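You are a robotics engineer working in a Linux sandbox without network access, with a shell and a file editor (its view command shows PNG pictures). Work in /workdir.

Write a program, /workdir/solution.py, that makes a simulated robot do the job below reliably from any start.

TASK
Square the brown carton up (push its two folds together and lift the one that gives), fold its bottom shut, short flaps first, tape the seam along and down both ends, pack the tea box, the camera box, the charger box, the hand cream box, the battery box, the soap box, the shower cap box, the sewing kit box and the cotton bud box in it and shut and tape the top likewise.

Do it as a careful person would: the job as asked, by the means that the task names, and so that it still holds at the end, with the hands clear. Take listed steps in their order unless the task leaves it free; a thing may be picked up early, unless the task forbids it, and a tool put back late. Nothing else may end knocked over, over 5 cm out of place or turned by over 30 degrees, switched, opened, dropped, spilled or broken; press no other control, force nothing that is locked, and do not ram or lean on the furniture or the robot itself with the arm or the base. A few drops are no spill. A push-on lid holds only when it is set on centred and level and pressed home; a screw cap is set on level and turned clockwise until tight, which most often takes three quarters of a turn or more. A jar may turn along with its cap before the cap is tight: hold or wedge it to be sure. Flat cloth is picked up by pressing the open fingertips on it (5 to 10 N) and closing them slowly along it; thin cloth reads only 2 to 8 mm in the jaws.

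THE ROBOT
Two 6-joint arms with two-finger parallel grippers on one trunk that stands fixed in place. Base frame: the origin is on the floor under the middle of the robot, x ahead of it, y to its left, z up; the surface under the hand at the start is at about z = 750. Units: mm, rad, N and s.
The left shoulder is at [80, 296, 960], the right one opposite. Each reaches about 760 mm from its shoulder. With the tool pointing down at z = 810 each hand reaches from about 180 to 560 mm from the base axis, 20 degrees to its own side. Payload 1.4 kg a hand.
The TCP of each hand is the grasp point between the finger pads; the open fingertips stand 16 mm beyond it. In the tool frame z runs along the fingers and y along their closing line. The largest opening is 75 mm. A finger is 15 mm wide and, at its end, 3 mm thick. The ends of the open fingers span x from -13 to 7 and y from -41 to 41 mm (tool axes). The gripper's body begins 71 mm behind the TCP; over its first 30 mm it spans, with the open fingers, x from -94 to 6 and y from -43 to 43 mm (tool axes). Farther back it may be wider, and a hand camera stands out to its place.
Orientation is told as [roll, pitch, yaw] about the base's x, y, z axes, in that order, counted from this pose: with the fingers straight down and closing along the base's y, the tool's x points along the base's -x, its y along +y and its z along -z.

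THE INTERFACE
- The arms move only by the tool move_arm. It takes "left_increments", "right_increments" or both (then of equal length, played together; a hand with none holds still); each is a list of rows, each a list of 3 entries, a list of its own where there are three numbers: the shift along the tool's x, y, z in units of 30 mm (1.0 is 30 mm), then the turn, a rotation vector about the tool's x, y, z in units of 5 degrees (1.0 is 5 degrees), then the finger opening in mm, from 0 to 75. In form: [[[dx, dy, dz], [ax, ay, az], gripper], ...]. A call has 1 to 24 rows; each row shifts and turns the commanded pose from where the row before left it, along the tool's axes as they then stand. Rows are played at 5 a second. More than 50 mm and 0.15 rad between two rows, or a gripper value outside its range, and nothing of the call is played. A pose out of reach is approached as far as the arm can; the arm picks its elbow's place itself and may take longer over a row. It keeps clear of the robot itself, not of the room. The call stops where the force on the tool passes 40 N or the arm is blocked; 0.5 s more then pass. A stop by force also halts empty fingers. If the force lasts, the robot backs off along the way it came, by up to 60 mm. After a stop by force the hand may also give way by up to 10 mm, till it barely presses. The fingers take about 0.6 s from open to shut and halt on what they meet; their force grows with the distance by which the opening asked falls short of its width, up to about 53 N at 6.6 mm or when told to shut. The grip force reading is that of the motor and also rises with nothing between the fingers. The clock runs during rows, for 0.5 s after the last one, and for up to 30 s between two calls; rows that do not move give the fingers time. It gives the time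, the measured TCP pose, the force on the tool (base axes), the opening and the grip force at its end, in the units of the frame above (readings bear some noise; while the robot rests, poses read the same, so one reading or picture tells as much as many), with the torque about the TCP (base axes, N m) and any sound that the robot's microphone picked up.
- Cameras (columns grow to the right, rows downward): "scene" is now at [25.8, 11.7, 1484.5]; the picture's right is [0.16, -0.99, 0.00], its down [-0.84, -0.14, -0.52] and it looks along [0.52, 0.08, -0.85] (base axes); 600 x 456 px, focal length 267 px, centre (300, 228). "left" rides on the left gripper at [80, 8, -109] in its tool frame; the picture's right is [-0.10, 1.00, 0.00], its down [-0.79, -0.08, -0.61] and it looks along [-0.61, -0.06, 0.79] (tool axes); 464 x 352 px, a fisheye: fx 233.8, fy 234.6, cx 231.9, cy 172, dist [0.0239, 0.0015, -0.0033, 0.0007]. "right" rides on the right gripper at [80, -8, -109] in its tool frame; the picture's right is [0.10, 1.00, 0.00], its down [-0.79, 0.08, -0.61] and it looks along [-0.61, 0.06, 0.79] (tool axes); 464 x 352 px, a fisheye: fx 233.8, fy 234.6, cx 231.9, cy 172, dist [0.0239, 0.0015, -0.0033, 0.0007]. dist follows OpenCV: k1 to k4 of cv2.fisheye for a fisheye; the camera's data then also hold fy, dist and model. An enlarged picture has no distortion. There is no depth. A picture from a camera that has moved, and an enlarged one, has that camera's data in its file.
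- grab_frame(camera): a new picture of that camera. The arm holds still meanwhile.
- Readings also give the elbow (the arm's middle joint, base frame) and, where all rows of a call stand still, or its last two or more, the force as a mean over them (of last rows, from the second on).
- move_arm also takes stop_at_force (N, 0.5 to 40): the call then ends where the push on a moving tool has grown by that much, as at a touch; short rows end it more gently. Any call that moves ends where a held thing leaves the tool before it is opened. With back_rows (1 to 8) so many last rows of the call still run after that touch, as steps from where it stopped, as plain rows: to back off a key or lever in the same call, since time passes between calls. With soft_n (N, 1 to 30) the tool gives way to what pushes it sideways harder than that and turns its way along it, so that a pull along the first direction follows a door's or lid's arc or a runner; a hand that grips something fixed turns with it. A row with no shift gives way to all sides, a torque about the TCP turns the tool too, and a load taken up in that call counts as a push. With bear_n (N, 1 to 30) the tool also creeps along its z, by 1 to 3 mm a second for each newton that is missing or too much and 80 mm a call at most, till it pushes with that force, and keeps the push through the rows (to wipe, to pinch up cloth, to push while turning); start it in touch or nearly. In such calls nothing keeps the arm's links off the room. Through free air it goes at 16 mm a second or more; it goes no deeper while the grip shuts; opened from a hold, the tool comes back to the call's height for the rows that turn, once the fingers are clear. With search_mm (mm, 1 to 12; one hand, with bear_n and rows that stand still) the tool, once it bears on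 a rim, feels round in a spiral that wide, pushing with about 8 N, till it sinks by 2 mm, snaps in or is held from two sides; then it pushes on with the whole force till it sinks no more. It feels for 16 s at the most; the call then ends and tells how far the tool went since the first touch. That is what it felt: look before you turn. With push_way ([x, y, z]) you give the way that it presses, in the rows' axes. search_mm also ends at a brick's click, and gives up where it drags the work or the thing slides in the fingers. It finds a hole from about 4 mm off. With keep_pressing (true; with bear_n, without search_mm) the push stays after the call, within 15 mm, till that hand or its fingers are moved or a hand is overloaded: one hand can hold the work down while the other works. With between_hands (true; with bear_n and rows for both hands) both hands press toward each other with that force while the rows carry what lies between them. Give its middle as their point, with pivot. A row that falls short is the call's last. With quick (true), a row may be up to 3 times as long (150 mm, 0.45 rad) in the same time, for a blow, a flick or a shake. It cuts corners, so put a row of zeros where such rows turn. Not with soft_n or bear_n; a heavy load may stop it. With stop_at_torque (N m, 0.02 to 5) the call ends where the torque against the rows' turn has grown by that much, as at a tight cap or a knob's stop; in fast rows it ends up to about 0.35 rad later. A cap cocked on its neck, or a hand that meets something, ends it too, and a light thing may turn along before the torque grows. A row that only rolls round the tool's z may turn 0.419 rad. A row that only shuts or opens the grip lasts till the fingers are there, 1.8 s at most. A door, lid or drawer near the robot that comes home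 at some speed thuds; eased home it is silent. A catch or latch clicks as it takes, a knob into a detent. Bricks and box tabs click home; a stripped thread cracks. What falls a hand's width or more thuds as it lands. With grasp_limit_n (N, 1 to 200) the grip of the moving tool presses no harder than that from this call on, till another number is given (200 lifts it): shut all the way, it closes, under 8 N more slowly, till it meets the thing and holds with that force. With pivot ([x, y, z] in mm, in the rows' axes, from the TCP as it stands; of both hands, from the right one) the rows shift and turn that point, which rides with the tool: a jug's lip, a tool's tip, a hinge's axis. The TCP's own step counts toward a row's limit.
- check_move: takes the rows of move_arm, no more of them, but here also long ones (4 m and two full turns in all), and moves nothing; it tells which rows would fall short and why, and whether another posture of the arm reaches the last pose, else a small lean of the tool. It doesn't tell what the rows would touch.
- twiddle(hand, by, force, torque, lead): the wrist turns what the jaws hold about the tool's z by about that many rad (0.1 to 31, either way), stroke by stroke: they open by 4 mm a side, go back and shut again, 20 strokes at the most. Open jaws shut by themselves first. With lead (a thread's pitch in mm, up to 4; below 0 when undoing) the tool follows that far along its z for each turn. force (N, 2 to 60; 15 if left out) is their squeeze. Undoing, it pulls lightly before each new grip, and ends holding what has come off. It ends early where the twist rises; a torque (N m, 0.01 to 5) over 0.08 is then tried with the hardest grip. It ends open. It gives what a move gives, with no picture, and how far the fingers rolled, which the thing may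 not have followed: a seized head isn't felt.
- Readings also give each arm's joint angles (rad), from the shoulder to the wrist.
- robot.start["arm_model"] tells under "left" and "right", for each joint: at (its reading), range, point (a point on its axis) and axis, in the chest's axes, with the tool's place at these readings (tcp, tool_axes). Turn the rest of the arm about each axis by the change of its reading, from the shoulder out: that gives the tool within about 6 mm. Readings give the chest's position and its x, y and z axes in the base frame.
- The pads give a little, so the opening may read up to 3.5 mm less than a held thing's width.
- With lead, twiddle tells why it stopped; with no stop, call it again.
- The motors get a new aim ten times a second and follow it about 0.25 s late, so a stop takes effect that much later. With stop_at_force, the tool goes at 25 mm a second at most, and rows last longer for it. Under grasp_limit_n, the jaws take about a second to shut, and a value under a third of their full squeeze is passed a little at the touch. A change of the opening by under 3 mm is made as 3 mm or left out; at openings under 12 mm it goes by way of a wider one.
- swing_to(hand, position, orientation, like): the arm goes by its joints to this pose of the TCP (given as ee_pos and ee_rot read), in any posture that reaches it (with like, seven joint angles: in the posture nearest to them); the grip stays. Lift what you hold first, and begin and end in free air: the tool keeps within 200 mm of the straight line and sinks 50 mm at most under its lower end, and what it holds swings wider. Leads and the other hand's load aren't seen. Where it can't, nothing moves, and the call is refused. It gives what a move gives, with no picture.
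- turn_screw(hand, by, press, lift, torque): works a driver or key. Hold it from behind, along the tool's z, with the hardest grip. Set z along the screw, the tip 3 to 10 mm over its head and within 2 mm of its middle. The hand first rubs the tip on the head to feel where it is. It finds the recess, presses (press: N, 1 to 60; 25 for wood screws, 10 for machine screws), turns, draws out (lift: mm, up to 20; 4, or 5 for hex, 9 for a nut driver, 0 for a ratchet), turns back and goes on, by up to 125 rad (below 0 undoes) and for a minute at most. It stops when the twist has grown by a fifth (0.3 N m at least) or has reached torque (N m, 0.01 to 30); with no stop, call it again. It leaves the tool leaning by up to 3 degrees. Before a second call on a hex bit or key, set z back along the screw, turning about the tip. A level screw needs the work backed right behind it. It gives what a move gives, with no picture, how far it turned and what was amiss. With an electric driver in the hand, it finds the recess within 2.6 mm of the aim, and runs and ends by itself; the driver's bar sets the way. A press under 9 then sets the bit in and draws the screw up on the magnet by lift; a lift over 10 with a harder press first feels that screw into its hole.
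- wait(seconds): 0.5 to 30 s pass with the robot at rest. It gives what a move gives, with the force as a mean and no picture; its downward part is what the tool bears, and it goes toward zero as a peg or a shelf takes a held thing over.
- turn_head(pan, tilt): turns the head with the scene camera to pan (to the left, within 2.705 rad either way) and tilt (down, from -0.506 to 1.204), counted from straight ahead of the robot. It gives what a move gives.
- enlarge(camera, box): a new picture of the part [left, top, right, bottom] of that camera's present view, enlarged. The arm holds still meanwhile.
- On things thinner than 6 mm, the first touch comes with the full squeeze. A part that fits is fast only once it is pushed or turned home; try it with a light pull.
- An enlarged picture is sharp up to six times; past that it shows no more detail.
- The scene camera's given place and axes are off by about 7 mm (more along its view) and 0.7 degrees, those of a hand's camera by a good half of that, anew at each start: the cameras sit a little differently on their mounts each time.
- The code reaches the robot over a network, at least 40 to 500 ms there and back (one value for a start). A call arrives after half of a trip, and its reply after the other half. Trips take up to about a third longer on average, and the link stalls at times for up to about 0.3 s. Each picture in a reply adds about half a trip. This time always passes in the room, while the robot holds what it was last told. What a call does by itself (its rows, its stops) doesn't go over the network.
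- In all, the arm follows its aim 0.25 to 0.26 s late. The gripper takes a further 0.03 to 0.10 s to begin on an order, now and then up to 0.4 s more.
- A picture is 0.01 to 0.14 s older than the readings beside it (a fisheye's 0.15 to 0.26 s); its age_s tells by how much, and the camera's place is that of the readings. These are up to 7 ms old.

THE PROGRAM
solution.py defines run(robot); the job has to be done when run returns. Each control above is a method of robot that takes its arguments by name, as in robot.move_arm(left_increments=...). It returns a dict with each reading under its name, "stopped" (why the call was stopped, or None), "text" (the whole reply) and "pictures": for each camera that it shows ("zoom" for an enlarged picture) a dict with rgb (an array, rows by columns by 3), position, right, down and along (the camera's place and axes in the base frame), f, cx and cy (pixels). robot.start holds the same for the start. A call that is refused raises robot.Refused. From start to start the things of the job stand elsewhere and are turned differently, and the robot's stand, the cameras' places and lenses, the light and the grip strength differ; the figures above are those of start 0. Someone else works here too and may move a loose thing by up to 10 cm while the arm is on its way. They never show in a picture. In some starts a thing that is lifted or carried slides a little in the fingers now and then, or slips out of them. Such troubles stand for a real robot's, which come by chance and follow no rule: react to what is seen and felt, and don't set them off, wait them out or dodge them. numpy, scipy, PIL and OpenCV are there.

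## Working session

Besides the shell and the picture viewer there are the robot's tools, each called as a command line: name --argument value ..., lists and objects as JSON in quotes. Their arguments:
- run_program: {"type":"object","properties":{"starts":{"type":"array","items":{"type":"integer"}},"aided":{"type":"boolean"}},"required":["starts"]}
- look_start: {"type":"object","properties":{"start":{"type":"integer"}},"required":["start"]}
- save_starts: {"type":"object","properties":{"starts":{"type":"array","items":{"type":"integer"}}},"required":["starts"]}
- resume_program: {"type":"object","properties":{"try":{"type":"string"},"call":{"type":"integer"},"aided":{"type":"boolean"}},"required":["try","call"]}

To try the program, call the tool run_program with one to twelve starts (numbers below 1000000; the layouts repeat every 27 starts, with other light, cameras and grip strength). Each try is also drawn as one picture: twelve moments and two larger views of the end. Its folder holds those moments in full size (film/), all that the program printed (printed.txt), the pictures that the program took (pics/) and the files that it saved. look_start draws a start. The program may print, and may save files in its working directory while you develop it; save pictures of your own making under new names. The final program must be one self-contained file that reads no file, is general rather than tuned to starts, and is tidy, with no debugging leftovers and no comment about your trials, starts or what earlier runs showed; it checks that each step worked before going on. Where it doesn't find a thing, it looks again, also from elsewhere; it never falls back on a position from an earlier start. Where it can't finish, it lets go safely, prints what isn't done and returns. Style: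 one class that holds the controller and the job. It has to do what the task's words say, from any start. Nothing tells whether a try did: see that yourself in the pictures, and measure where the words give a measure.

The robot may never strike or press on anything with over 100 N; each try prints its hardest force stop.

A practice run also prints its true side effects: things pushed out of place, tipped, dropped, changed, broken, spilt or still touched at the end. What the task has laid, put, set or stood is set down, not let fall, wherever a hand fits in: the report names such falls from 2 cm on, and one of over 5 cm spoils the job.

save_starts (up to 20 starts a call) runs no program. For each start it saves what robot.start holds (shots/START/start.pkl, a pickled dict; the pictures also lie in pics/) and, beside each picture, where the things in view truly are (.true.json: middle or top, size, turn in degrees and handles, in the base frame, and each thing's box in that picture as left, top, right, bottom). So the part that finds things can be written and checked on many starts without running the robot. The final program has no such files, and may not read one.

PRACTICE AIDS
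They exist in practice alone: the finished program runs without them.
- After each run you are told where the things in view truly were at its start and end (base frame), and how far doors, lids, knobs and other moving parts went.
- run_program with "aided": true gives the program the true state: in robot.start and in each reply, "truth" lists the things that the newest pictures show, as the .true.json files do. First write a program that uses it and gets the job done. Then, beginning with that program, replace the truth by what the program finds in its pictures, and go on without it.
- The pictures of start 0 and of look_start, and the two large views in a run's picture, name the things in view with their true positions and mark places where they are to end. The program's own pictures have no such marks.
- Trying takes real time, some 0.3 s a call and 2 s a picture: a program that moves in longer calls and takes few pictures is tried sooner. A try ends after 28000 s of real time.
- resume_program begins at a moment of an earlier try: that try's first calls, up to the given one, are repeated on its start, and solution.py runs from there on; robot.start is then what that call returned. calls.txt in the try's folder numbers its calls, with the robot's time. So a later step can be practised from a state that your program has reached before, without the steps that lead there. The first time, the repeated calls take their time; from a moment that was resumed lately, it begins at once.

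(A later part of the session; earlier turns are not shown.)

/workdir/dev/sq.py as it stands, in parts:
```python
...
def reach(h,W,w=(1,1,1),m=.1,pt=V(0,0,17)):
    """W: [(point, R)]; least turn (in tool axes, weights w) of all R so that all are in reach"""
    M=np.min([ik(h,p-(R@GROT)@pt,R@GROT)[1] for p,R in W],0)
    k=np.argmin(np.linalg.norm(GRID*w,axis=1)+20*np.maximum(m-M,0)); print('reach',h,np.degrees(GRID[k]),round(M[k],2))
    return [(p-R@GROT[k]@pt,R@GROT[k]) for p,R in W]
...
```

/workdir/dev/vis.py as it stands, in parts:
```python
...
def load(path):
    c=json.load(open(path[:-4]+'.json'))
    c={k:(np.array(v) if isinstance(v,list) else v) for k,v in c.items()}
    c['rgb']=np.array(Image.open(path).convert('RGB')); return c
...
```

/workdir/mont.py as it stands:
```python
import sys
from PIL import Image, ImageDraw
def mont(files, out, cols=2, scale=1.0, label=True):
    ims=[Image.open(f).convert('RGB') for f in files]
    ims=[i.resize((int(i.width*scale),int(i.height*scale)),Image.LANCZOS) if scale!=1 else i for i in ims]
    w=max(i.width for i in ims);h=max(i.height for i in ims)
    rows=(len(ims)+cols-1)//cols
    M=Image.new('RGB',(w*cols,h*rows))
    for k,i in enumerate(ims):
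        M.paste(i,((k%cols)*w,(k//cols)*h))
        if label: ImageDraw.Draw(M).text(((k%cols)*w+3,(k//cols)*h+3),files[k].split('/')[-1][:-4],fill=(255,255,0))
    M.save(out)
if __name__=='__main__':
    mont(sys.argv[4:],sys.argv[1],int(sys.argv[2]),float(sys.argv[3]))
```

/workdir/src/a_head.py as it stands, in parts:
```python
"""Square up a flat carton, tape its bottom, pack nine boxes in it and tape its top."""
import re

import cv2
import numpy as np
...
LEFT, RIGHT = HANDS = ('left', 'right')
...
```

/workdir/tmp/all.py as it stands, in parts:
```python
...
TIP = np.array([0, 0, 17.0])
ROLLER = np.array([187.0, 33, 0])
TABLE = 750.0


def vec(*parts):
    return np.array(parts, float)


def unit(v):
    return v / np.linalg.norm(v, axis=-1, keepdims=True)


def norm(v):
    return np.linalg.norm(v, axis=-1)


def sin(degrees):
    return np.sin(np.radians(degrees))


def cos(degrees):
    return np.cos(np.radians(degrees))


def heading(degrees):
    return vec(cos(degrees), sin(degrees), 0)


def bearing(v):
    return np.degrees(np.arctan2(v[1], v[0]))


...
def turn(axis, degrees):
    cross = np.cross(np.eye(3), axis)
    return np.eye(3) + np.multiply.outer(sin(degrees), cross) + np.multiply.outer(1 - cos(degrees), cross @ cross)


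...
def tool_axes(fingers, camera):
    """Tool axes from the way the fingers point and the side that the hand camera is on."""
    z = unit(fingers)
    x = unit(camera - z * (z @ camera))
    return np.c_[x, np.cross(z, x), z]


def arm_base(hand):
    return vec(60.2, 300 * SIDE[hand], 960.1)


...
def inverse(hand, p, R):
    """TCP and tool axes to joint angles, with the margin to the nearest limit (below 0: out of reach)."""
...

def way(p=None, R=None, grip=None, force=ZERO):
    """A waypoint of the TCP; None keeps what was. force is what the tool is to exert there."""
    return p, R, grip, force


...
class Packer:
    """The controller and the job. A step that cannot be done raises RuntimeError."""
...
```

View /workdir/tmp/a.png

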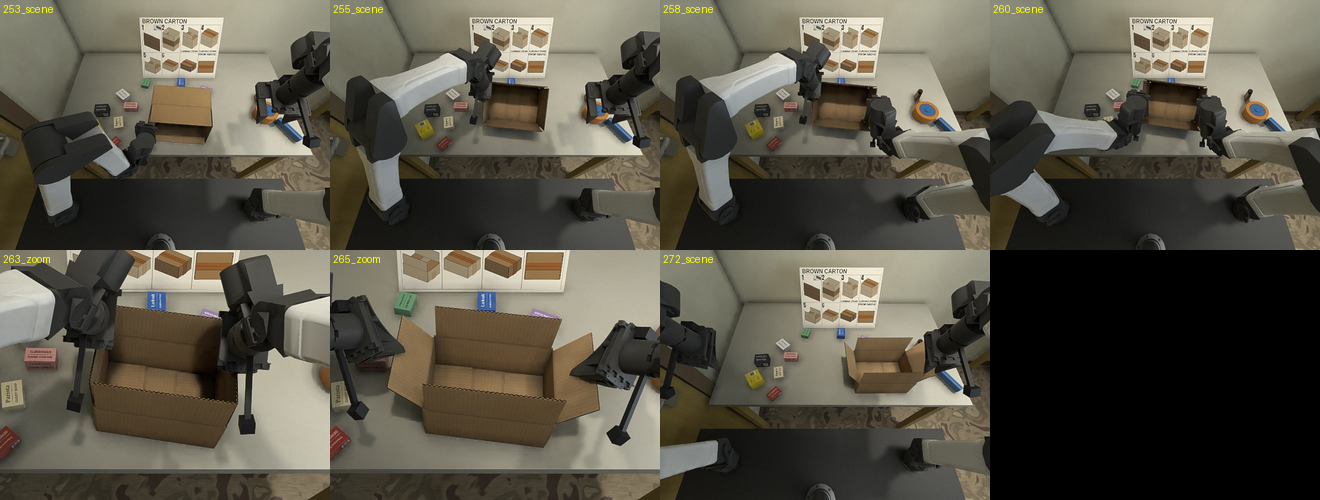

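```bash
cd /workdir; cat tmp/map.py; python3 tmp/map.py; ls -t tmp/*.png | head -3; python3 -c "
import json;print(json.dumps(json.load(open('shots/1/pics/000_scene.true.json')))[:1500])"
```

```text
import sys,json,glob; sys.path.insert(0,'dev')
from vis import *
tiles=[]
for s in range(14):
    c=load(f'shots/{s}/pics/000_scene.png'); S=.31
    im=rect(c,[0,0,750],[0,-1,0],[1,0,0],(-700,900),(100,1000),S,0).copy()
    px=lambda x,y:(int((700-y)*S),int((1000-x)*S))
    T={}
    for f in glob.glob(f'shots/{s}/pics/*.true.json'):
        for t in json.load(open(f))['things']: T[t['name']]=t
    for n,t in T.items():
        if 'box' in n: cv2.circle(im,px(*t['centre'][:2]),int(35*S),(255,255,0),1)
    for y in(300,-300):
        for r in(490,700): cv2.circle(im,px(60,y),int(r*S),(0,255,255),1)
    cv2.rectangle(im,px(350,130),px(650,-330),(255,0,0),1)
    cv2.putText(im,str(s),(5,20),0,.7,(255,0,0),2); tiles.append(im)
    print(s,' '.join('%s(%d,%d)'%(n[:3],*t['centre'][:2]) for n,t in T.items() if 'box' in n or 'gun' in n))
tiles.append(0*im)
save(np.vstack([np.hstack(tiles[i:i+3]) for i in range(0,15,3)]),'tmp/a.png')
0 tea(364,145) cam(471,197) cha(549,112) han(350,265) bat(645,132) soa(647,230) sho(362,346) sew(495,290) cot(628,-119)
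1 tea(409,318) cam(517,304) cha(616,211) han(540,130) bat(711,-104) soa(449,214) sho(713,95) sew(340,221) cot(660,-239) blu(488,-461)
2 tea(472,274) cam(668,70) cha(589,296) han(507,61) bat(697,-161) soa(404,134) sho(693,-30) sew(715,159)
3 tea(506,286) cam(460,153) cha(417,258) han(543,70) bat(681,-39) soa(344,119) sho(693,107) sew(451,62) cot(677,-156)
4 tea(503,205) cam(426,61) cha(469,-40) han(606,-175) bat(466,-313) soa(534,76) sho(559,-244) sew(600,-15) cot(384,-407)
5 tea(450,295) cam(707,6) cha(509,62) han(760,132) bat(719,-132) soa(669,229) sho(549,205) sew(412,80) cot(737,-273)
6 tea(408,186) cam(494,248) cha(591,388) han(679,226) bat(754,67) soa(476,374) sho(659,105) sew(587,192) cot(718,-39)
7 tea(345,465) cam(368,332) cha(317,197) han(516,265) bat(578,1) soa(460,199) sho(604,-104) sew(513,354) cot(579,162)
8 tea(383,261) cam(599,287) cha(672,69) han(494,118) bat(703,-87) soa(487,230) sho(592,174) sew(700,171) cot(648,-209)
9 tea(588,198) cam(323,307) cha(486,357) han(483,153) bat(618,22) soa(413,247) sho(615,120) sew(577,310) cot(613,-201)
10 tea(403,135) cam(529,211) cha(496,83) han(636,192) bat(759,-95) soa(411,292) sho(617,82) sew(697,114) cot(735,-188)
11 tea(294,290) cam(530,272) cha(417,328) han(410,152) bat(641,-91) soa(292,92) sho(646,127) sew(595,21) cot(624,-186)
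12 tea(466,114) cam(637,215) cha(560,106) han(633,0) bat(612,-67) soa(328,126) sho(566,-294) sew(314,276) cot(630,-161)
13 tea(410,145) cam(523,260) cha(503,86) han(716,-38) bat(712,-209) soa(703,85) sho(744,204) sew(611,91) cot(692,-333)
tmp/a.png
tmp/b.png
{"time_s": 0.0, "things": [{"name": "brown carton", "centre": [470.0, -60.0, 752.0], "size": [240.0, 101.0, 4.0], "yaw": -90.0, "tilt": 0, "foot_top_z": [750.0, 753.0]}, {"name": "tea box", "centre": [409.0, 318.0, 773.0], "size": [66.0, 46.0, 62.0], "yaw": -147.0, "tilt": 90, "foot_top_z": [750.0, 796.0], "box": [161, 218, 198, 255]}, {"name": "brown carton inside", "top": [425.0, -60.0, 838.0], "size": [228.0, 158.0], "yaw": -90.0}, {"name": "camera box", "centre": [517.0, 304.0, 772.0], "size": [66.0, 50.0, 45.0], "yaw": 94.0, "tilt": 0, "foot_top_z": [750.0, 795.0], "box": [179, 190, 207, 215]}, {"name": "charger box", "centre": [616.0, 211.0, 767.0], "size": [64.0, 48.0, 34.0], "yaw": -134.0, "tilt": 0, "foot_top_z": [750.0, 784.0], "box": [223, 164, 246, 191]}, {"name": "hand cream box", "centre": [540.0, 130.0, 768.0], "size": [68.0, 36.0, 36.0], "yaw": -87.0, "tilt": 0, "foot_top_z": [750.0, 786.0], "box": [243, 190, 269, 208]}, {"name": "battery box", "centre": [711.0, -104.0, 764.0], "size": [60.0, 45.0, 28.0], "yaw": -3.0, "tilt": 0, "foot_top_z": [750.0, 778.0], "box": [329, 147, 345, 168]}, {"name": "soap box", "centre": [449.0, 214.0, 762.0], "size": [62.0, 44.0, 24.0], "yaw": 11.0, "tilt": 0, "foot_top_z": [750.0, 774.0], "box": [214, 214, 232, 239]}, {"name": "shower cap box", "centre": [713.0, 95.0, 762.0], "size": [56.0, 42.0, 24.0], "yaw": -14.0, "tilt": 0, "foot_top_z": [750.0, 774.0], "box": [264, 145, 283, 166]}, {"name": "sewing kit box", "centre": [340
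```

View /workdir/tmp/a.png

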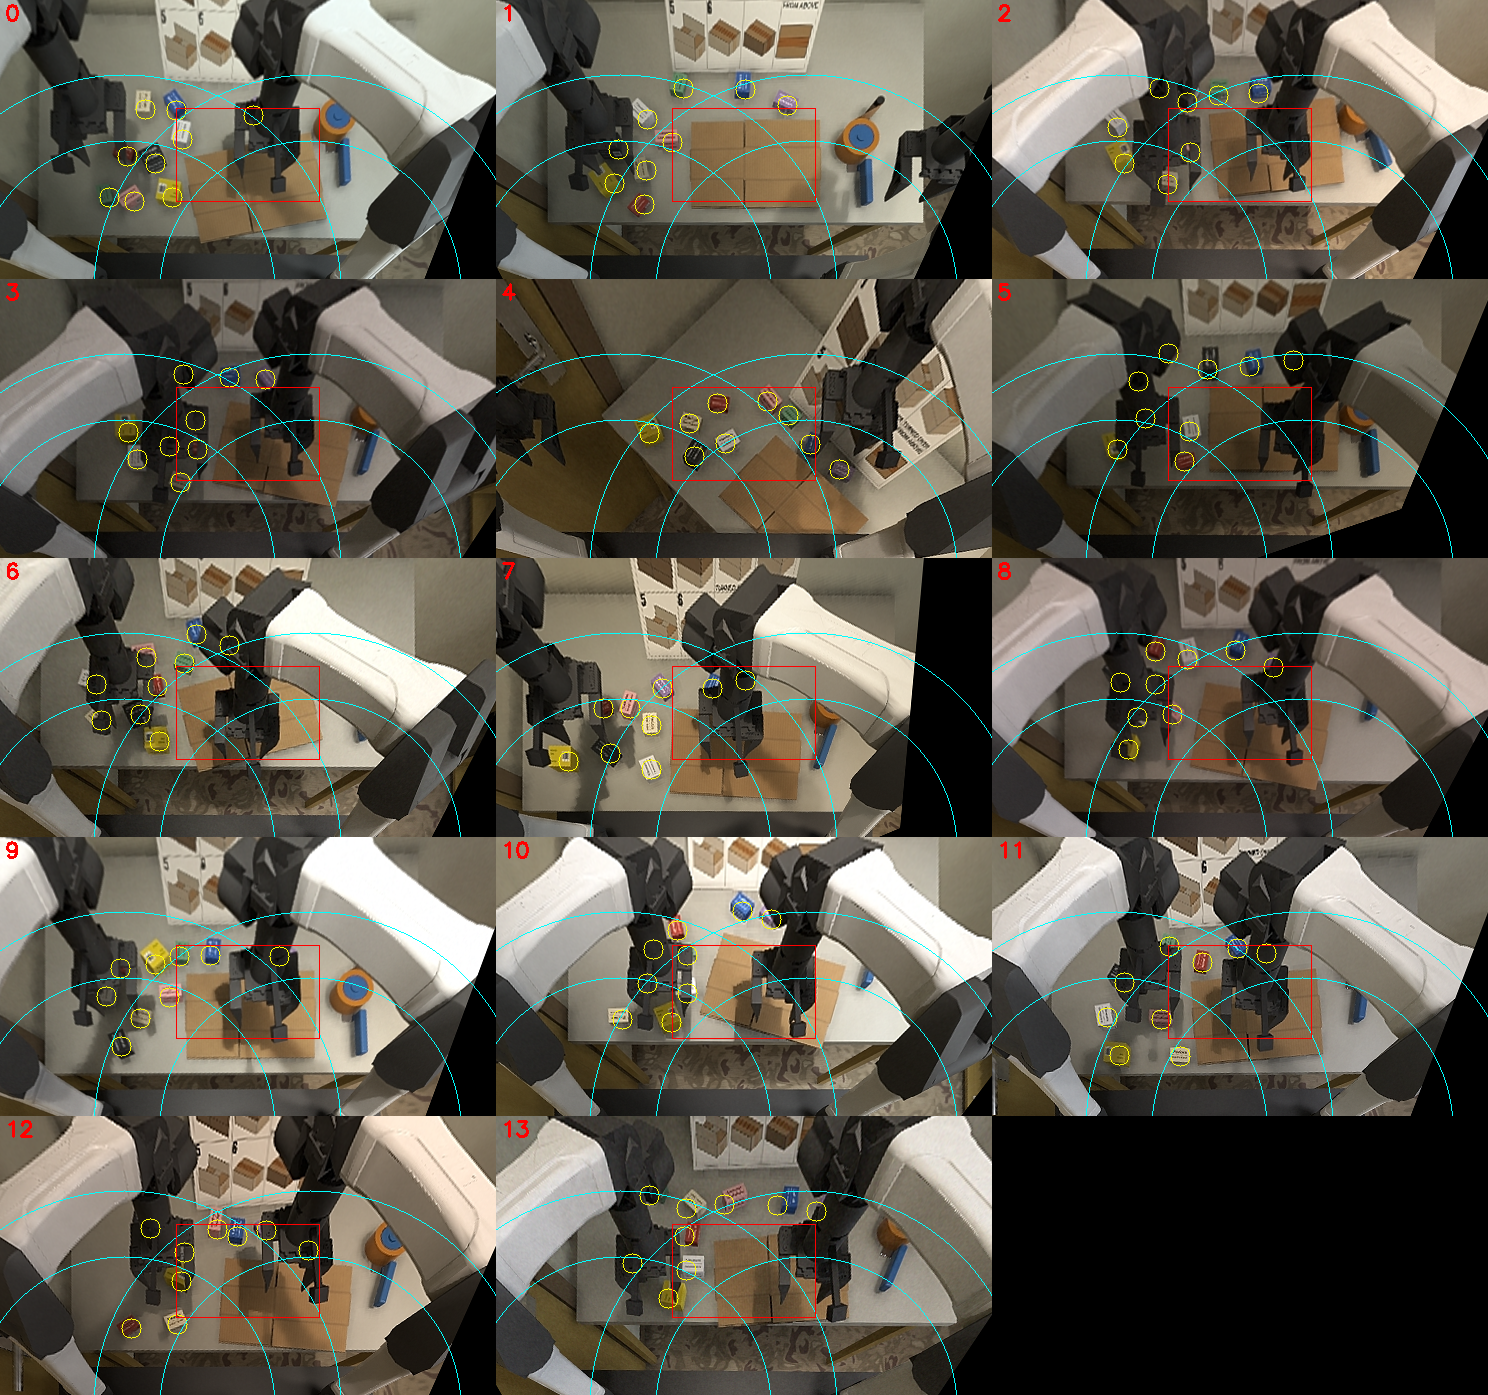

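```bash
cd /workdir && python3 - <<'E'
import json,glob,collections
S=collections.defaultdict(set)
for f in glob.glob('shots/*/pics/*.true.json'):
    for t in json.load(open(f))['things']:
        if 'box' in t['name']: S[t['name']].add((tuple(t['size']),t['tilt'],t['foot_top_z'][1]))
for k,v in S.items(): print(k,v)
E
```

```text
tea box {((66.0, 46.0, 62.0), 90, 796.0)}
camera box {((66.0, 50.0, 45.0), 0, 795.0)}
charger box {((64.0, 48.0, 34.0), 0, 784.0)}
hand cream box {((68.0, 36.0, 36.0), 0, 786.0)}
battery box {((60.0, 45.0, 28.0), 0, 778.0)}
soap box {((62.0, 44.0, 24.0), 0, 774.0)}
shower cap box {((56.0, 42.0, 24.0), 0, 774.0)}
sewing kit box {((60.0, 40.0, 20.0), 0, 770.0)}
cotton bud box {((68.0, 40.0, 22.0), 0, 772.0)}
```

```bash
cd /workdir && ls runs/058_start0/pics | head -60 | tr '\n' ' '; cat runs/058_start0/src_e1.py; python3 - <<'E'
import pickle
D=pickle.load(open('runs/058_start0/D.pkl','rb')); print(type(D),len(D)); d=D[0]; print(type(d)); print({k:(type(v)) for k,v in d.items()} if isinstance(d,dict) else [type(x) for x in d])
E
cat runs/058_start0/pics/$(ls runs/058_start0/pics | grep left.json | tail -1)
```

```text
000_left.json 000_left.png 000_right.json 000_right.png 000_scene.json 000_scene.png 002_left.json 002_left.png 003_right.json 003_right.png 004_scene.json 004_scene.png 006_left.json 006_left.png 007_right.json 007_right.png 009_left.json 009_left.png 010_right.json 010_right.png 013_left.json 013_left.png 014_right.json 014_right.png 016_left.json 016_left.png 017_right.json 017_right.png 018_scene.json 018_scene.png 020_left.json 020_left.png 021_right.json 021_right.png 023_left.json 023_left.png 024_right.json 024_right.png 027_left.json 027_left.png 028_right.json 028_right.png 030_left.json 030_left.png 031_right.json 031_right.png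 032_scene.json 032_scene.png 034_left.json 034_left.png 035_right.json 035_right.png 038_left.json 038_left.png 039_right.json 039_right.png 041_left.json 041_left.png 042_right.json 042_right.png def run(robot):
    s=B(robot); rng=np.random.default_rng(1); D=[]
    bx=[np.array(t['centre']) for n,t in s.T.items() if n.endswith(' box')]; c=np.mean(bx,0)
    for i in range(22):
        tg={}
        for h,sg in(('left',1),('right',-1)):
            while 1:
                if i%3==2: p,R=s.cmd[h]; p=p+rng.normal(0,20,3); R=R@rv(rng.normal(0,.08,3))
                else:
                    p=V(rng.uniform(330,600),rng.uniform(90,260) if sg>0 else rng.uniform(-330,-130),rng.uniform(860,1000))
                    l=rng.uniform(0,60); az=-sg*rng.uniform(-10,50); R=zx(V(sn(l)*cs(az),sn(l)*sn(az),-cs(l)),-V(cs(az),sn(az),0))@rv(Z*rng.uniform(-1,1))
                if ik(h,p,R)[1]>.15 and p[2]>850 and sg*p[1]>85: break
            tg[h]=(p,R,0)
        q0={h:s.q(h) for h in H}
        s.joint(**tg)
        for h in H:
            r=s.note(robot.grab_frame(camera=h)); p={k:v for k,v in r['pictures'][h].items() if k!='rgb'}
            D.append(dict(h=h,i=i,q0=q0[h],qc=ik(h,*s.cmd[h])[0],q=s.q(h),pose=s.pose(h),cmd=s.cmd[h],cam=p,truth=r.get('truth'),F=s.r[h+'_wrist_force']))
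        if i%4==0: r=s.note(robot.grab_frame(camera='scene')); D.append(dict(h='scene',i=i,cam={k:v for k,v in r['pictures']['scene'].items() if k!='rgb'},truth=r.get('truth'),poses={h:s.pose(h) for h in H}))
    pickle.dump(D,open('D.pkl','wb')); print('t',s.r['t'])
<class 'list'> 50
<class 'dict'>
{'h': <class 'str'>, 'i': <class 'int'>, 'q0': <class 'numpy.ndarray'>, 'qc': <class 'numpy.ndarray'>, 'q': <class 'numpy.ndarray'>, 'pose': <class 'tuple'>, 'cmd': <class 'tuple'>, 'cam': <class 'dict'>, 'truth': <class 'list'>, 'F': <class 'list'>}
{"position": [271.6, 155.6, 1036.1], "right": [-0.1866, 0.8809, -0.4349], "down": [0.302, 0.4727, 0.8278], "along": [0.9349, 0.0231, -0.3544], "f": 233.8, "cx": 231.9, "cy": 172.0, "fy": 234.6, "dist": [0.0239, 0.0015, -0.0033, 0.0007], "model": "fisheye", "age_s": 0.17}
```

```bash
cd /workdir && python3 mont.py tmp/a.png 3 1.0 runs/058_start0/pics/0{09,16,30}_left.png runs/058_start1/pics/0{09,16,30}_left.png runs/058_start2/pics/0{09,16,30}_left.png
```

```text
(no output)
```

View /workdir/tmp/a.png

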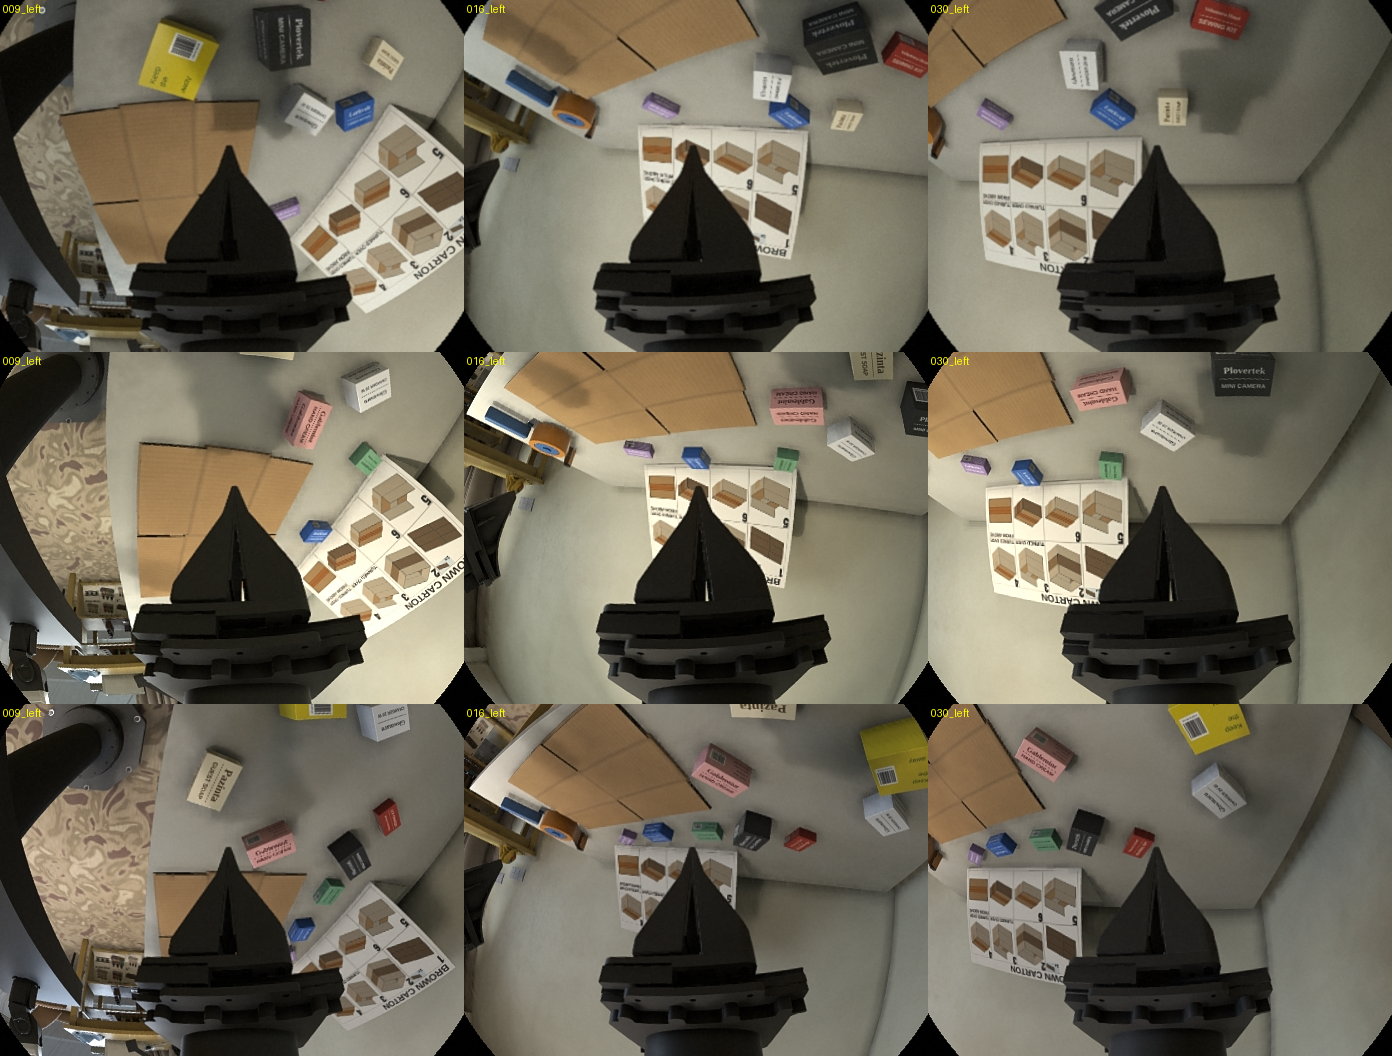

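```bash
cd /workdir && python3 - <<'E'
p='src/a_head.py'; t=open(p).read()
t=t.replace("""TABLE = 750.0

""","""TABLE = 750.0

# The boxes in packing order: length, width and height as they lie.
BOXES = {'tea': (66, 62, 46), 'camera': (66, 50, 45), 'charger': (64, 48, 34), 'hand cream': (68, 36, 36),
         'battery': (60, 45, 28), 'soap': (62, 44, 24), 'shower cap': (56, 42, 24), 'sewing kit': (60, 40, 20),
         'cotton bud': (68, 40, 22)}

""")
t=t.replace("""def heading(degrees):
    return vec(cos(degrees), sin(degrees), 0)
""","""def heading(degrees):
    return np.stack([cos(degrees), sin(degrees), 0.0 * degrees], -1)
""")
t=t.replace("""    x = unit(camera - z * (z @ camera))
    return np.c_[x, np.cross(z, x), z]
""","""    x = unit(camera - z * (z * camera).sum(-1, keepdims=True))
    return np.stack([x, np.cross(z, x), z], -1)
""")
t=t.replace("""def way(p=None""",'''def grid(*axes):
    """Every combination of the values, one row each."""
    return np.stack(np.meshgrid(*axes, indexing='ij'), -1).reshape(-1, len(axes)).astype(float)


def hand_points(opening):
    """Points on the outside of a hand in its tool frame: fingers, body, wrist and camera."""
    depth, share, side = grid((0, 12, 24, 38, 52, 68), (0, 0.5, 1), (-1, 1)).T
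    fingers = np.c_[6 - (11 + 1.35 * depth) * share, side * (opening / 2 + 3 + depth * (0.33 - 0.18 * share)), 17 - depth]
    return np.r_[fingers, grid((-97, -45, 6), (-43, 0, 43), (-60,)), grid((-125, 45), (-45, 45), (-150, -215)),
                 grid((72, 104), (-22, 22), (-134, -102))]


class Block:
    """An upright cuboid: a box, or something to keep clear of."""

    def __init__(self, centre, yaw, size):
        self.centre, self.yaw, self.half = centre, yaw, vec(*size) / 2

    def gap(self, points):
        beyond = np.abs((points - self.centre) @ turn(Z, self.yaw)) - self.half
        return norm(np.maximum(beyond, 0)) + np.minimum(beyond.max(-1), 0)


def way(p=None''')
open(p,'w').write(t)
open('src/e_boxes.py','w').write('''
    # ---------------------------------------------------------------- choosing grasps

    def obstacles(self, name):
        return {other: block for other, block in {**self.boxes, **self.fixtures}.items() if other != name}

    def awkwardness(self, hand, name, p, R, opening):
        """A cost for each of many poses by reach and clearance, and the thing that is nearest to the hand."""
        margin = np.minimum(inverse(hand, p, R)[1], inverse(hand, p + LIFT * Z, R)[1])
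        cost = 150 * np.maximum(0.12 - margin, 0) + 1000 * (margin < 0.02)
        nearest = np.full(len(p), '', object)
        near = np.flatnonzero(margin >= 0.02)
        points = p[near, None] + hand_points(opening) @ R[near].transpose(0, 2, 1)
        obstacles = self.obstacles(name)
        gaps = np.array([block.gap(points).min(1) for block in obstacles.values()])
        cost[near] += 2 * np.maximum(14 - gaps.min(0), 0) + 5 * np.maximum(TABLE + 9 - points[:, -8:, 2].min(1), 0)
        cost[near] += 10 * np.maximum(190 - points[:, -8:, 0].mean(1), 0)
        nearest[near] = np.array(list(obstacles))[gaps.argmin(0)]
        return cost, nearest

    def best_grasp(self, hand, name):
        """The cost, pose and opening of the easiest grasp on a box, and what is most in its way."""
        box, options = self.boxes[name], []
        for across in (0, 1):
            width, length = 2 * box.half[across], 2 * box.half[1 - across]
            flip, skew, pitch, off, raised = grid((0, 180), (-16, -8, 0, 8, 16), (95, 85, 75, 66, 58, 52, 46, 41),
                                                  (0, 0.4, 0.8), (0, 6)).T
            along = box.yaw + 90 * (1 - across) + flip
            R = tool_axes(heading(along + skew) * cos(pitch)[:, None] - np.outer(sin(pitch), Z), -heading(along + skew))
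            depth = min(26, 2 * box.half[2] - 4) - raised
            tip = box.centre + np.outer(box.half[2] - depth + 6 * cos(pitch), Z) + heading(along) * (
                8 * cos(pitch) - off * (length / 2 - 6))[:, None]
            p, opening = tip - R @ TIP, min(75, width + 22)
            cost, nearest = self.awkwardness(hand, name, p, R, opening)
            cost += (0.1 * np.abs(pitch - 78) + 0.4 * np.abs(skew) + 10 * off ** 2 + 0.6 * raised
                     + 1.2 * np.maximum(width / cos(skew) + 15 * np.abs(sin(skew)) - 54, 0))
            best = cost.argmin()
            options.append((cost[best], p[best], R[best], opening, nearest[best]))
        return min(options, key=lambda option: option[0])

    def best_place(self, hand, name, p, R, opening, spots, dislike=0):
        """Where among the spots to set a box that is grasped at p, R: the cost, its centre and the turn it gets."""
        box = self.boxes[name]
        index, swing = grid(range(len(spots)), np.arange(-75, 76, 15)).T
        index = index.astype(int)
        centre = spots[index] + box.half[2] * Z
        angle = bearing((centre - arm_base(hand)).T) + swing - bearing(-R[:, 0] + R[:, 2])
        Q = turn(Z, angle)
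        cost = self.awkwardness(hand, name, centre + Q @ (p - box.centre), Q @ R, opening)[0]
        outline = centre[:, None] + (grid((-1, 0, 1), (-1, 0, 1), (-0.9,)) * box.half) @ turn(Z, box.yaw + angle).transpose(0, 2, 1)
        gap = np.min([block.gap(outline).min(1) for block in self.obstacles(name).values()], 0)
        cost += 1.5 * np.maximum(32 - gap, 0) + 1000 * (gap < 6) + 0.04 * np.abs(swing) + (dislike + np.zeros(len(spots)))[index]
        best = cost.argmin()
        return cost[best], centre[best], angle[best]
''')
E
sed -i 's/^TABLE = 750.0$/TABLE = 750.0\nLIFT = 58.0/' src/a_head.py
cat > tmp/plan.py <<'E'
import sys,json,glob,pickle,time,os; sys.path.insert(0,'dev')
os.system('cat src/*.py > tmp/all.py'); exec(open('tmp/all.py').read())
def layout(s):
    T={}
    for f in glob.glob(f'shots/{s}/pics/*.true.json'):
        for t in json.load(open(f))['things']: T[t['name']]=t
    return T
class R_: start=pickle.load(open('shots/1/start.pkl','rb'))
if __name__=='__main__':
  for s in range(14):
    T=layout(s); P=Packer(R_()); P.boxes={n:Block(vec(*T[n+' box']['centre']),T[n+' box']['yaw'],BOXES[n]) for n in BOXES}
    C=T['brown carton']['centre']
    P.fixtures={'sheet':Block(vec(max(b.centre[0] for b in P.boxes.values())+62+50,C[1],780),0,(100,600,120)),'wall':Block(vec(400,C[1]+590+50,1000),0,(900,100,600))}
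    out=[]
    for n,b in P.boxes.items():
        g={h:P.best_grasp(h,n) for h in HANDS}; h=min(g,key=lambda h:g[h][0]); c,p,R,op,near=g[h]
        if c>12: out.append(f"{n[:3]}:{h[0]} r={norm((b.centre-arm_base(h))[:2]):.0f} c={c:.0f} p={np.degrees(np.arcsin(-R[2,2])):.0f} op={op:.0f} {near[:3]};")
    print(s,*out)
E
time python3 tmp/plan.py
```

```text
0
1 sho:l r=684 c=39 p=41 op=64 cha;Traceback (most recent call last):
  File "/workdir/tmp/plan.py", line 11, in <module>
    T=layout(s); P=Packer(R_()); P.boxes={n:Block(vec(*T[n+' box']['centre']),T[n+' box']['yaw'],BOXES[n]) for n in BOXES}
                                                       ~^^^^^^^^^^
KeyError: 'cotton bud box'

real	0m1.131s
user	0m1.041s
sys	0m0.121s
```

```bash
cd /workdir && sed -i "s/for n in BOXES}$/for n in BOXES if n+' box' in T}/" tmp/plan.py && time python3 tmp/plan.py
```

```text
0
1 sho:l r=684 c=39 p=41 op=64 cha;Traceback (most recent call last):
  File "/workdir/tmp/plan.py", line 12, in <module>
    C=T['brown carton']['centre']
      ~^^^^^^^^^^^^^^^^
KeyError: 'brown carton'

real	0m0.883s
user	0m0.946s
sys	0m0.072s
```

```bash
cd /workdir && python3 - <<'E'
t=open('tmp/plan.py').read()
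t=t.replace("C=T['brown carton']['centre']","C=FLAT[s]").replace("class R_:","FLAT=[(375,-38,12),(470,-60,0),(500,-131,7),(456,-123,-12),(325,-192,-43),(520,-110,0),(481,-19,15),(377,15,-3),(442,-74,-10),(420,-10,0),(524,-111,-17),(410,-70,4),(389,-138,-5),(466,-101,4)]\nclass R_:")
open('tmp/plan.py','w').write(t)
E
time python3 tmp/plan.py
```

```text
0
1 sho:l r=684 c=39 p=41 op=64 cha;
2 sho:r r=688 c=26 p=41 op=75 cam;
3 bat:r r=673 c=15 p=41 op=75 cot; sho:l r=662 c=21 p=46 op=75 han;
4
5 cam:l r=710 c=1041 p=41 op=72 ; han:l r=720 c=1053 p=41 op=58 ; soa:l r=613 c=12 p=52 op=75 tea; cot:r r=677 c=45 p=41 op=75 bat;
6 han:l r=623 c=27 p=46 op=75 sew; bat:l r=732 c=1092 p=41 op=67 ; cot:r r=708 c=1052 p=41 op=75 ;
7
8 bat:r r=677 c=20 p=41 op=67 cot;
9 sho:l r=583 c=23 p=46 op=75 she;
10 bat:r r=728 c=1077 p=41 op=67 ; sew:l r=663 c=15 p=46 op=62 cha; cot:r r=684 c=31 p=41 op=62 bat;
11
12 cam:l r=583 c=16 p=58 op=75 she; han:l r=647 c=16 p=46 op=58 tea; bat:r r=599 c=13 p=46 op=67 han;
13 han:r r=706 c=1053 p=41 op=75 ; soa:l r=678 c=25 p=41 op=75 sew; sho:l r=691 c=32 p=41 op=75 cam;
real	0m3.253s
user	0m3.280s
sys	0m0.122s
```

```bash
cd /workdir && cat > src/e_boxes.py <<'E'

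    # ---------------------------------------------------------------- choosing grasps

    def obstacles(self, name):
        return {other: block for other, block in {**self.boxes, **self.fixtures}.items() if other != name}

    def awkwardness(self, hand, name, p, R, opening):
        """A cost for each of many poses by reach and clearance, and the thing that is nearest to the hand."""
        margin = np.minimum(inverse(hand, p, R)[1], inverse(hand, p + LIFT * Z, R)[1])
        cost = 100 * np.maximum(0.15 - margin, 0) + 1000 * (margin < 0.03)
        nearest, within = np.full(len(p), '', object), margin >= 0.03
        points = p[within, None] + hand_points(opening) @ R[within].transpose(0, 2, 1)
        camera, obstacles = points[:, -8:], self.obstacles(name)
        gaps = np.array([block.gap(points).min(1) for block in obstacles.values()])
        cost[within] += (2 * np.maximum(14 - gaps.min(0), 0) + 3 * np.maximum(TABLE + 12 - camera[..., 2].min(1), 0)
                         + 10 * np.maximum(190 - camera[..., 0].mean(1), 0))
        nearest[within] = np.array(list(obstacles))[gaps.argmin(0)]
        return cost, nearest

    def best_grasp(self, hand, name):
        box, options = self.boxes[name], []
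        for across in (0, 1):
            width, length = 2 * box.half[across], 2 * box.half[1 - across]
            flip, skew, pitch, off, raised = grid((0, 180), (-16, -8, 0, 8, 16), (95, 85, 75, 66, 58, 52, 46, 42),
                                                  (0, 0.4, 0.8), (0, 6)).T
            along = box.yaw + 90 * (1 - across) + flip
            R = tool_axes(heading(along + skew) * cos(pitch)[:, None] - np.outer(sin(pitch), Z), -heading(along + skew))
            depth = min(26, 2 * box.half[2] - 4) - raised - 6 * cos(pitch)
            tip = box.centre + np.outer(box.half[2] - depth, Z)
            tip += heading(along) * (8 * cos(pitch) - off * (length / 2 - 6))[:, None]
            p, opening = tip - R @ TIP, min(75, width + 22)
            cost, nearest = self.awkwardness(hand, name, p, R, opening)
            cost += (0.1 * np.abs(pitch - 78) + 0.4 * np.abs(skew) + 10 * off ** 2 + 0.6 * raised
                     + 1.2 * np.maximum(width / cos(skew) + 15 * np.abs(sin(skew)) - 54, 0))
            best = cost.argmin()
            options.append(Grasp(cost[best], hand, name, p[best], R[best], opening, width, nearest[best]))
        return min(options)

    def best_pull(self, hand, name):
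        """Shut fingertips on top of a box that is too far to grasp."""
        box = self.boxes[name]
        pitch, off = grid((32, 34, 36, 39, 42, 46), (0, 5, 10, 14, 18, 22)).T
        out = heading(bearing(box.centre - arm_base(hand)))
        R = tool_axes(np.outer(cos(pitch), out) - np.outer(sin(pitch), Z), -Z)
        tip = box.centre + box.half[2] * Z - np.outer(off, out)
        p = tip - R @ (TIP + 6 * X)
        cost, nearest = np.maximum(*[np.array(self.awkwardness(hand, name, p - back * out, R, 0)) for back in (0, 40)])
        inset = (box.half - np.abs((tip - box.centre) @ turn(Z, box.yaw)))[:, :2].min(1)
        cost = cost + 15 + 1.5 * np.maximum(16 - inset, 0)
        best = cost.argmin()
        return Grasp(cost[best], hand, name, p[best], R[best], 0, 0, nearest[best])

    def best_place(self, grasp, spots, dislike):
        """Which of the spots to set a grasped box on: the cost, the box's centre and the turn that it gets."""
        box = self.boxes[grasp.name]
        index, swing = grid(range(len(spots)), np.arange(-60, 61, 15)).T
        index = index.astype(int)
        centre = spots[index] + box.half[2] * Z
        angle = bearing((centre - arm_base(grasp.hand)).T) + swing - bearing(grasp.R[:, 2] - grasp.R[:, 0])
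        Q = turn(Z, angle)
        cost = self.awkwardness(grasp.hand, grasp.name, centre + Q @ (grasp.p - box.centre), Q @ grasp.R, grasp.opening)[0]
        outline = centre[:, None] + (grid((-1, 0, 1), (-1, 0, 1), (-0.2,)) * box.half) @ turn(Z, -box.yaw - angle)
        gap = np.min([block.gap(outline).min(1) for block in self.obstacles(grasp.name).values()], 0)
        cost += 1.2 * np.maximum(30 - gap, 0) + 1000 * (gap < 5) + 0.04 * np.abs(swing) + dislike[index]
        best = cost.argmin()
        return cost[best], centre[best], angle[best]

    # ---------------------------------------------------------------- clearing the work area

    @staticmethod
    def stowed(centre):
        """Whether a box there is clear of the carton's work area and easy for the left hand to reach."""
        return (centre[..., 1] > 110) & (norm((centre - arm_base(LEFT))[..., :2]) < 635)

    def free_spots(self, name):
        """Places to stow a box on, and how much each is in the way of the work or of reaching other boxes."""
        spots = grid(np.arange(self.flat.centre[0] - 105, 680, 16), np.arange(122, self.flat.centre[1] + 620, 16), (TABLE,))
        spots = spots[self.stowed(spots + 15 * X) & (spots[:, 0] > 290)]
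        dislike = 0.1 * np.maximum(160 - spots[:, 1], 0) - 0.012 * norm(spots - vec(430, 100, TABLE))
        for other, box in self.boxes.items():
            out = box.centre - arm_base(LEFT)
            if other != name and not self.stowed(box.centre) and box.centre[1] > -20 and norm(out[:2]) > 620:
                lane = Block(box.centre - 120 * heading(bearing(out)), bearing(out), (240, 70, 200))
                dislike += np.clip(45 - lane.gap(spots), 0, 40)
        return spots, dislike

    def next_clearing(self):
        """The easiest next move toward having all boxes stowed; None when they are."""
        options = []
        for name, box in self.boxes.items():
            if not self.stowed(box.centre):
                for hand in HANDS if norm(box.centre[:2] - self.relay[:2]) > 70 else (LEFT,):
                    grasp = self.best_grasp(hand, name)
                    options.append(grasp._replace(cost=grasp.cost + 6 * (hand == RIGHT)))
                    if norm((box.centre - arm_base(hand))[:2]) > 675:
                        options.append(self.best_pull(hand, name))
        best = min(options, default=None)
        if best and best.cost > 30 and best.nearest in self.boxes and self.stowed(self.boxes[best.nearest].centre):
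            return min(best, self.best_grasp(LEFT, best.nearest))
        return best
E
python3 - <<'E'
p='/workdir/src/a_head.py'; t=open(p).read()
t=t.replace("import re\n","import re\nfrom collections import namedtuple\n")
t=t.replace("""'cotton bud': (68, 40, 22)}
""","""'cotton bud': (68, 40, 22)}

Grasp = namedtuple('Grasp', 'cost hand name p R opening width nearest')
""")
open(p,'w').write(t)
t=open('/workdir/tmp/plan.py').read()
t=t[:t.index("    P.fixtures=")]+'''    P.flat=Block(vec(C[0],C[1],746)+85*heading(C[2]-90),C[2],(272,410,12)); P.relay=vec(C[0],C[1],762)+30*heading(C[2]+90)
    P.fixtures={'sheet':Block(vec(max(b.centre[0] for b in P.boxes.values())+62+50,C[1],780),0,(100,600,120)),'wall':Block(vec(400,C[1]+590+50,1000),0,(900,100,600)),'flat':P.flat}
    if s==4: continue
    out=[]; im=np.full((330,480,3),255,np.uint8); px=lambda p:(int((650-p[1])*.42),int((850-p[0])*.5))
    def draw(b,col): cv2.polylines(im,[np.array([px(b.centre+turn(Z,b.yaw)@(b.half*k)) for k in((1,1,0),(1,-1,0),(-1,-1,0),(-1,1,0))])],True,col)
    for b in [*P.boxes.values(),*P.fixtures.values()]: draw(b,(180,180,180))
    for i in range(25):
        g=P.next_clearing()
        if not g: break
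        b=P.boxes[g.name]
        if g.width==0:
            o=(b.centre-arm_base(g.hand))*[1,1,0]; b.centre=b.centre-unit(o)*np.clip(norm(o)-665,30,65); out.append(f'{g.name[:3]}:{g.hand[0]}P{g.cost:.0f}{g.nearest[:3] if g.cost>25 else ""}'); continue
        c,to,a=P.best_place(g,*(P.free_spots(g.name) if g.hand==LEFT else (P.relay[None],np.zeros(1))))
        out.append(f'{g.name[:3]}:{g.hand[0]}{g.cost:.0f}{g.nearest[:3] if g.cost>20 else ""}/{c:.0f}'); b.centre=to; b.yaw+=a
    for b in P.boxes.values(): draw(b,(0,0,255))
    cv2.putText(im,str(s),(5,20),0,.6,(0,0,0)); tiles.append(im)
    print(s,*out,'|',*[f'{P.best_grasp(LEFT,n).cost:.0f}{P.boxes.pop(n) and ""}' for n in list(P.boxes)])
  tiles+=[tiles[0]*0]*3; cv2.imwrite('tmp/a.png',np.vstack([np.hstack(tiles[i:i+4]) for i in range(0,16,4)])[::1,::1])
'''
t=t.replace("  for s in range(14):","  tiles=[]\n  for s in range(14):")
open('/workdir/tmp/plan.py','w').write(t)
E
sed -i 's/self.flat.centre\[1\] + 620/self.flat.centre[1] + 590/' src/e_boxes.py; time python3 tmp/plan.py
```

```text
0 cot:r8/13 cot:l0/-5 | 10 0 0 0 6 2 0 0 0
1 cot:r14/13 cot:l5/-5 bat:rP15 bat:r10/11 bat:l2/-4 han:l0/-4 sho:l11/0 | 10 0 3 0 0 0 2 0 2
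2 han:l0/-3 cam:l3/-3 sew:l10/1 sho:rP15 sho:lP15 sho:r15/12 sho:l2/-3 bat:r16/11 bat:l2/-2 | 10 3 1 0 0 0 0 3
3 sew:l0/-4 han:l5/-4 cot:r9/13 cot:l6/-4 sho:l10/-3 bat:lP15 bat:r16/11 bat:l1/-3 | 10 0 0 0 0 0 5 0 3
5 cha:l0/-4 sew:l0/-4 bat:r15/11 bat:l10/-4 cam:lP15 cam:l5/-1 cot:rP15 cot:r22fla/13 cot:l19/-3 sho:l0/4 han:lP20 han:l8/-1 | 10 0 0 1 3 12 0 0 0
6 sho:l5/-5 cot:rP30fla cot:r30fla/13 cot:l0/-5 bat:lP39fla bat:l15/-5 | 10 0 2 19 1 0 5 1 0
7 bat:l2/-5 sho:r10/12 sho:l0/-5 | 10 0 0 1 2 0 0 0 1
8 sew:l3/-5 cha:l10/-4 bat:rP15 bat:r16/11 bat:l1/-4 cot:r17/13 cot:l7/-4 | 10 1 0 0 0 0 1 3 0
9 bat:l3/-5 cot:r9/13 cot:l0/-5 | 11 0 0 0 3 0 2 0 0
10 cha:l0/-4 sho:l5/-5 sew:l12/-0 cot:rP15 cot:r20/13 cot:l19/-4 bat:rP33fla bat:r31fla/11 bat:l10/-4 | 10 0 0 2 4 0 5 2 2
11 soa:l0/-4 sew:l3/-5 cot:r8/13 cot:l0/-4 bat:r9/11 bat:l0/-4 | 10 0 0 0 0 0 3 3 0
12 sho:r6/12 sho:l3/-4 cha:l7/-3 han:l16/-4 bat:r9/11 bat:l5/-3 cot:r17/13 cot:l1/-3 | 10 16 0 3 0 0 5 0 0
13 cha:l0/-4 sew:l2/-4 bat:r11/11 bat:l6/-4 soa:lP15 soa:l14/-4 han:rP15 han:lP17 han:l13/-3 cot:r18/13 cot:l12/2 cam:l0/-0 sho:lP15 sho:l9/-3 | 10 0 0 0 0 1 5 2 0
real	0m15.592s
user	0m14.990s
sys	0m0.681s
```

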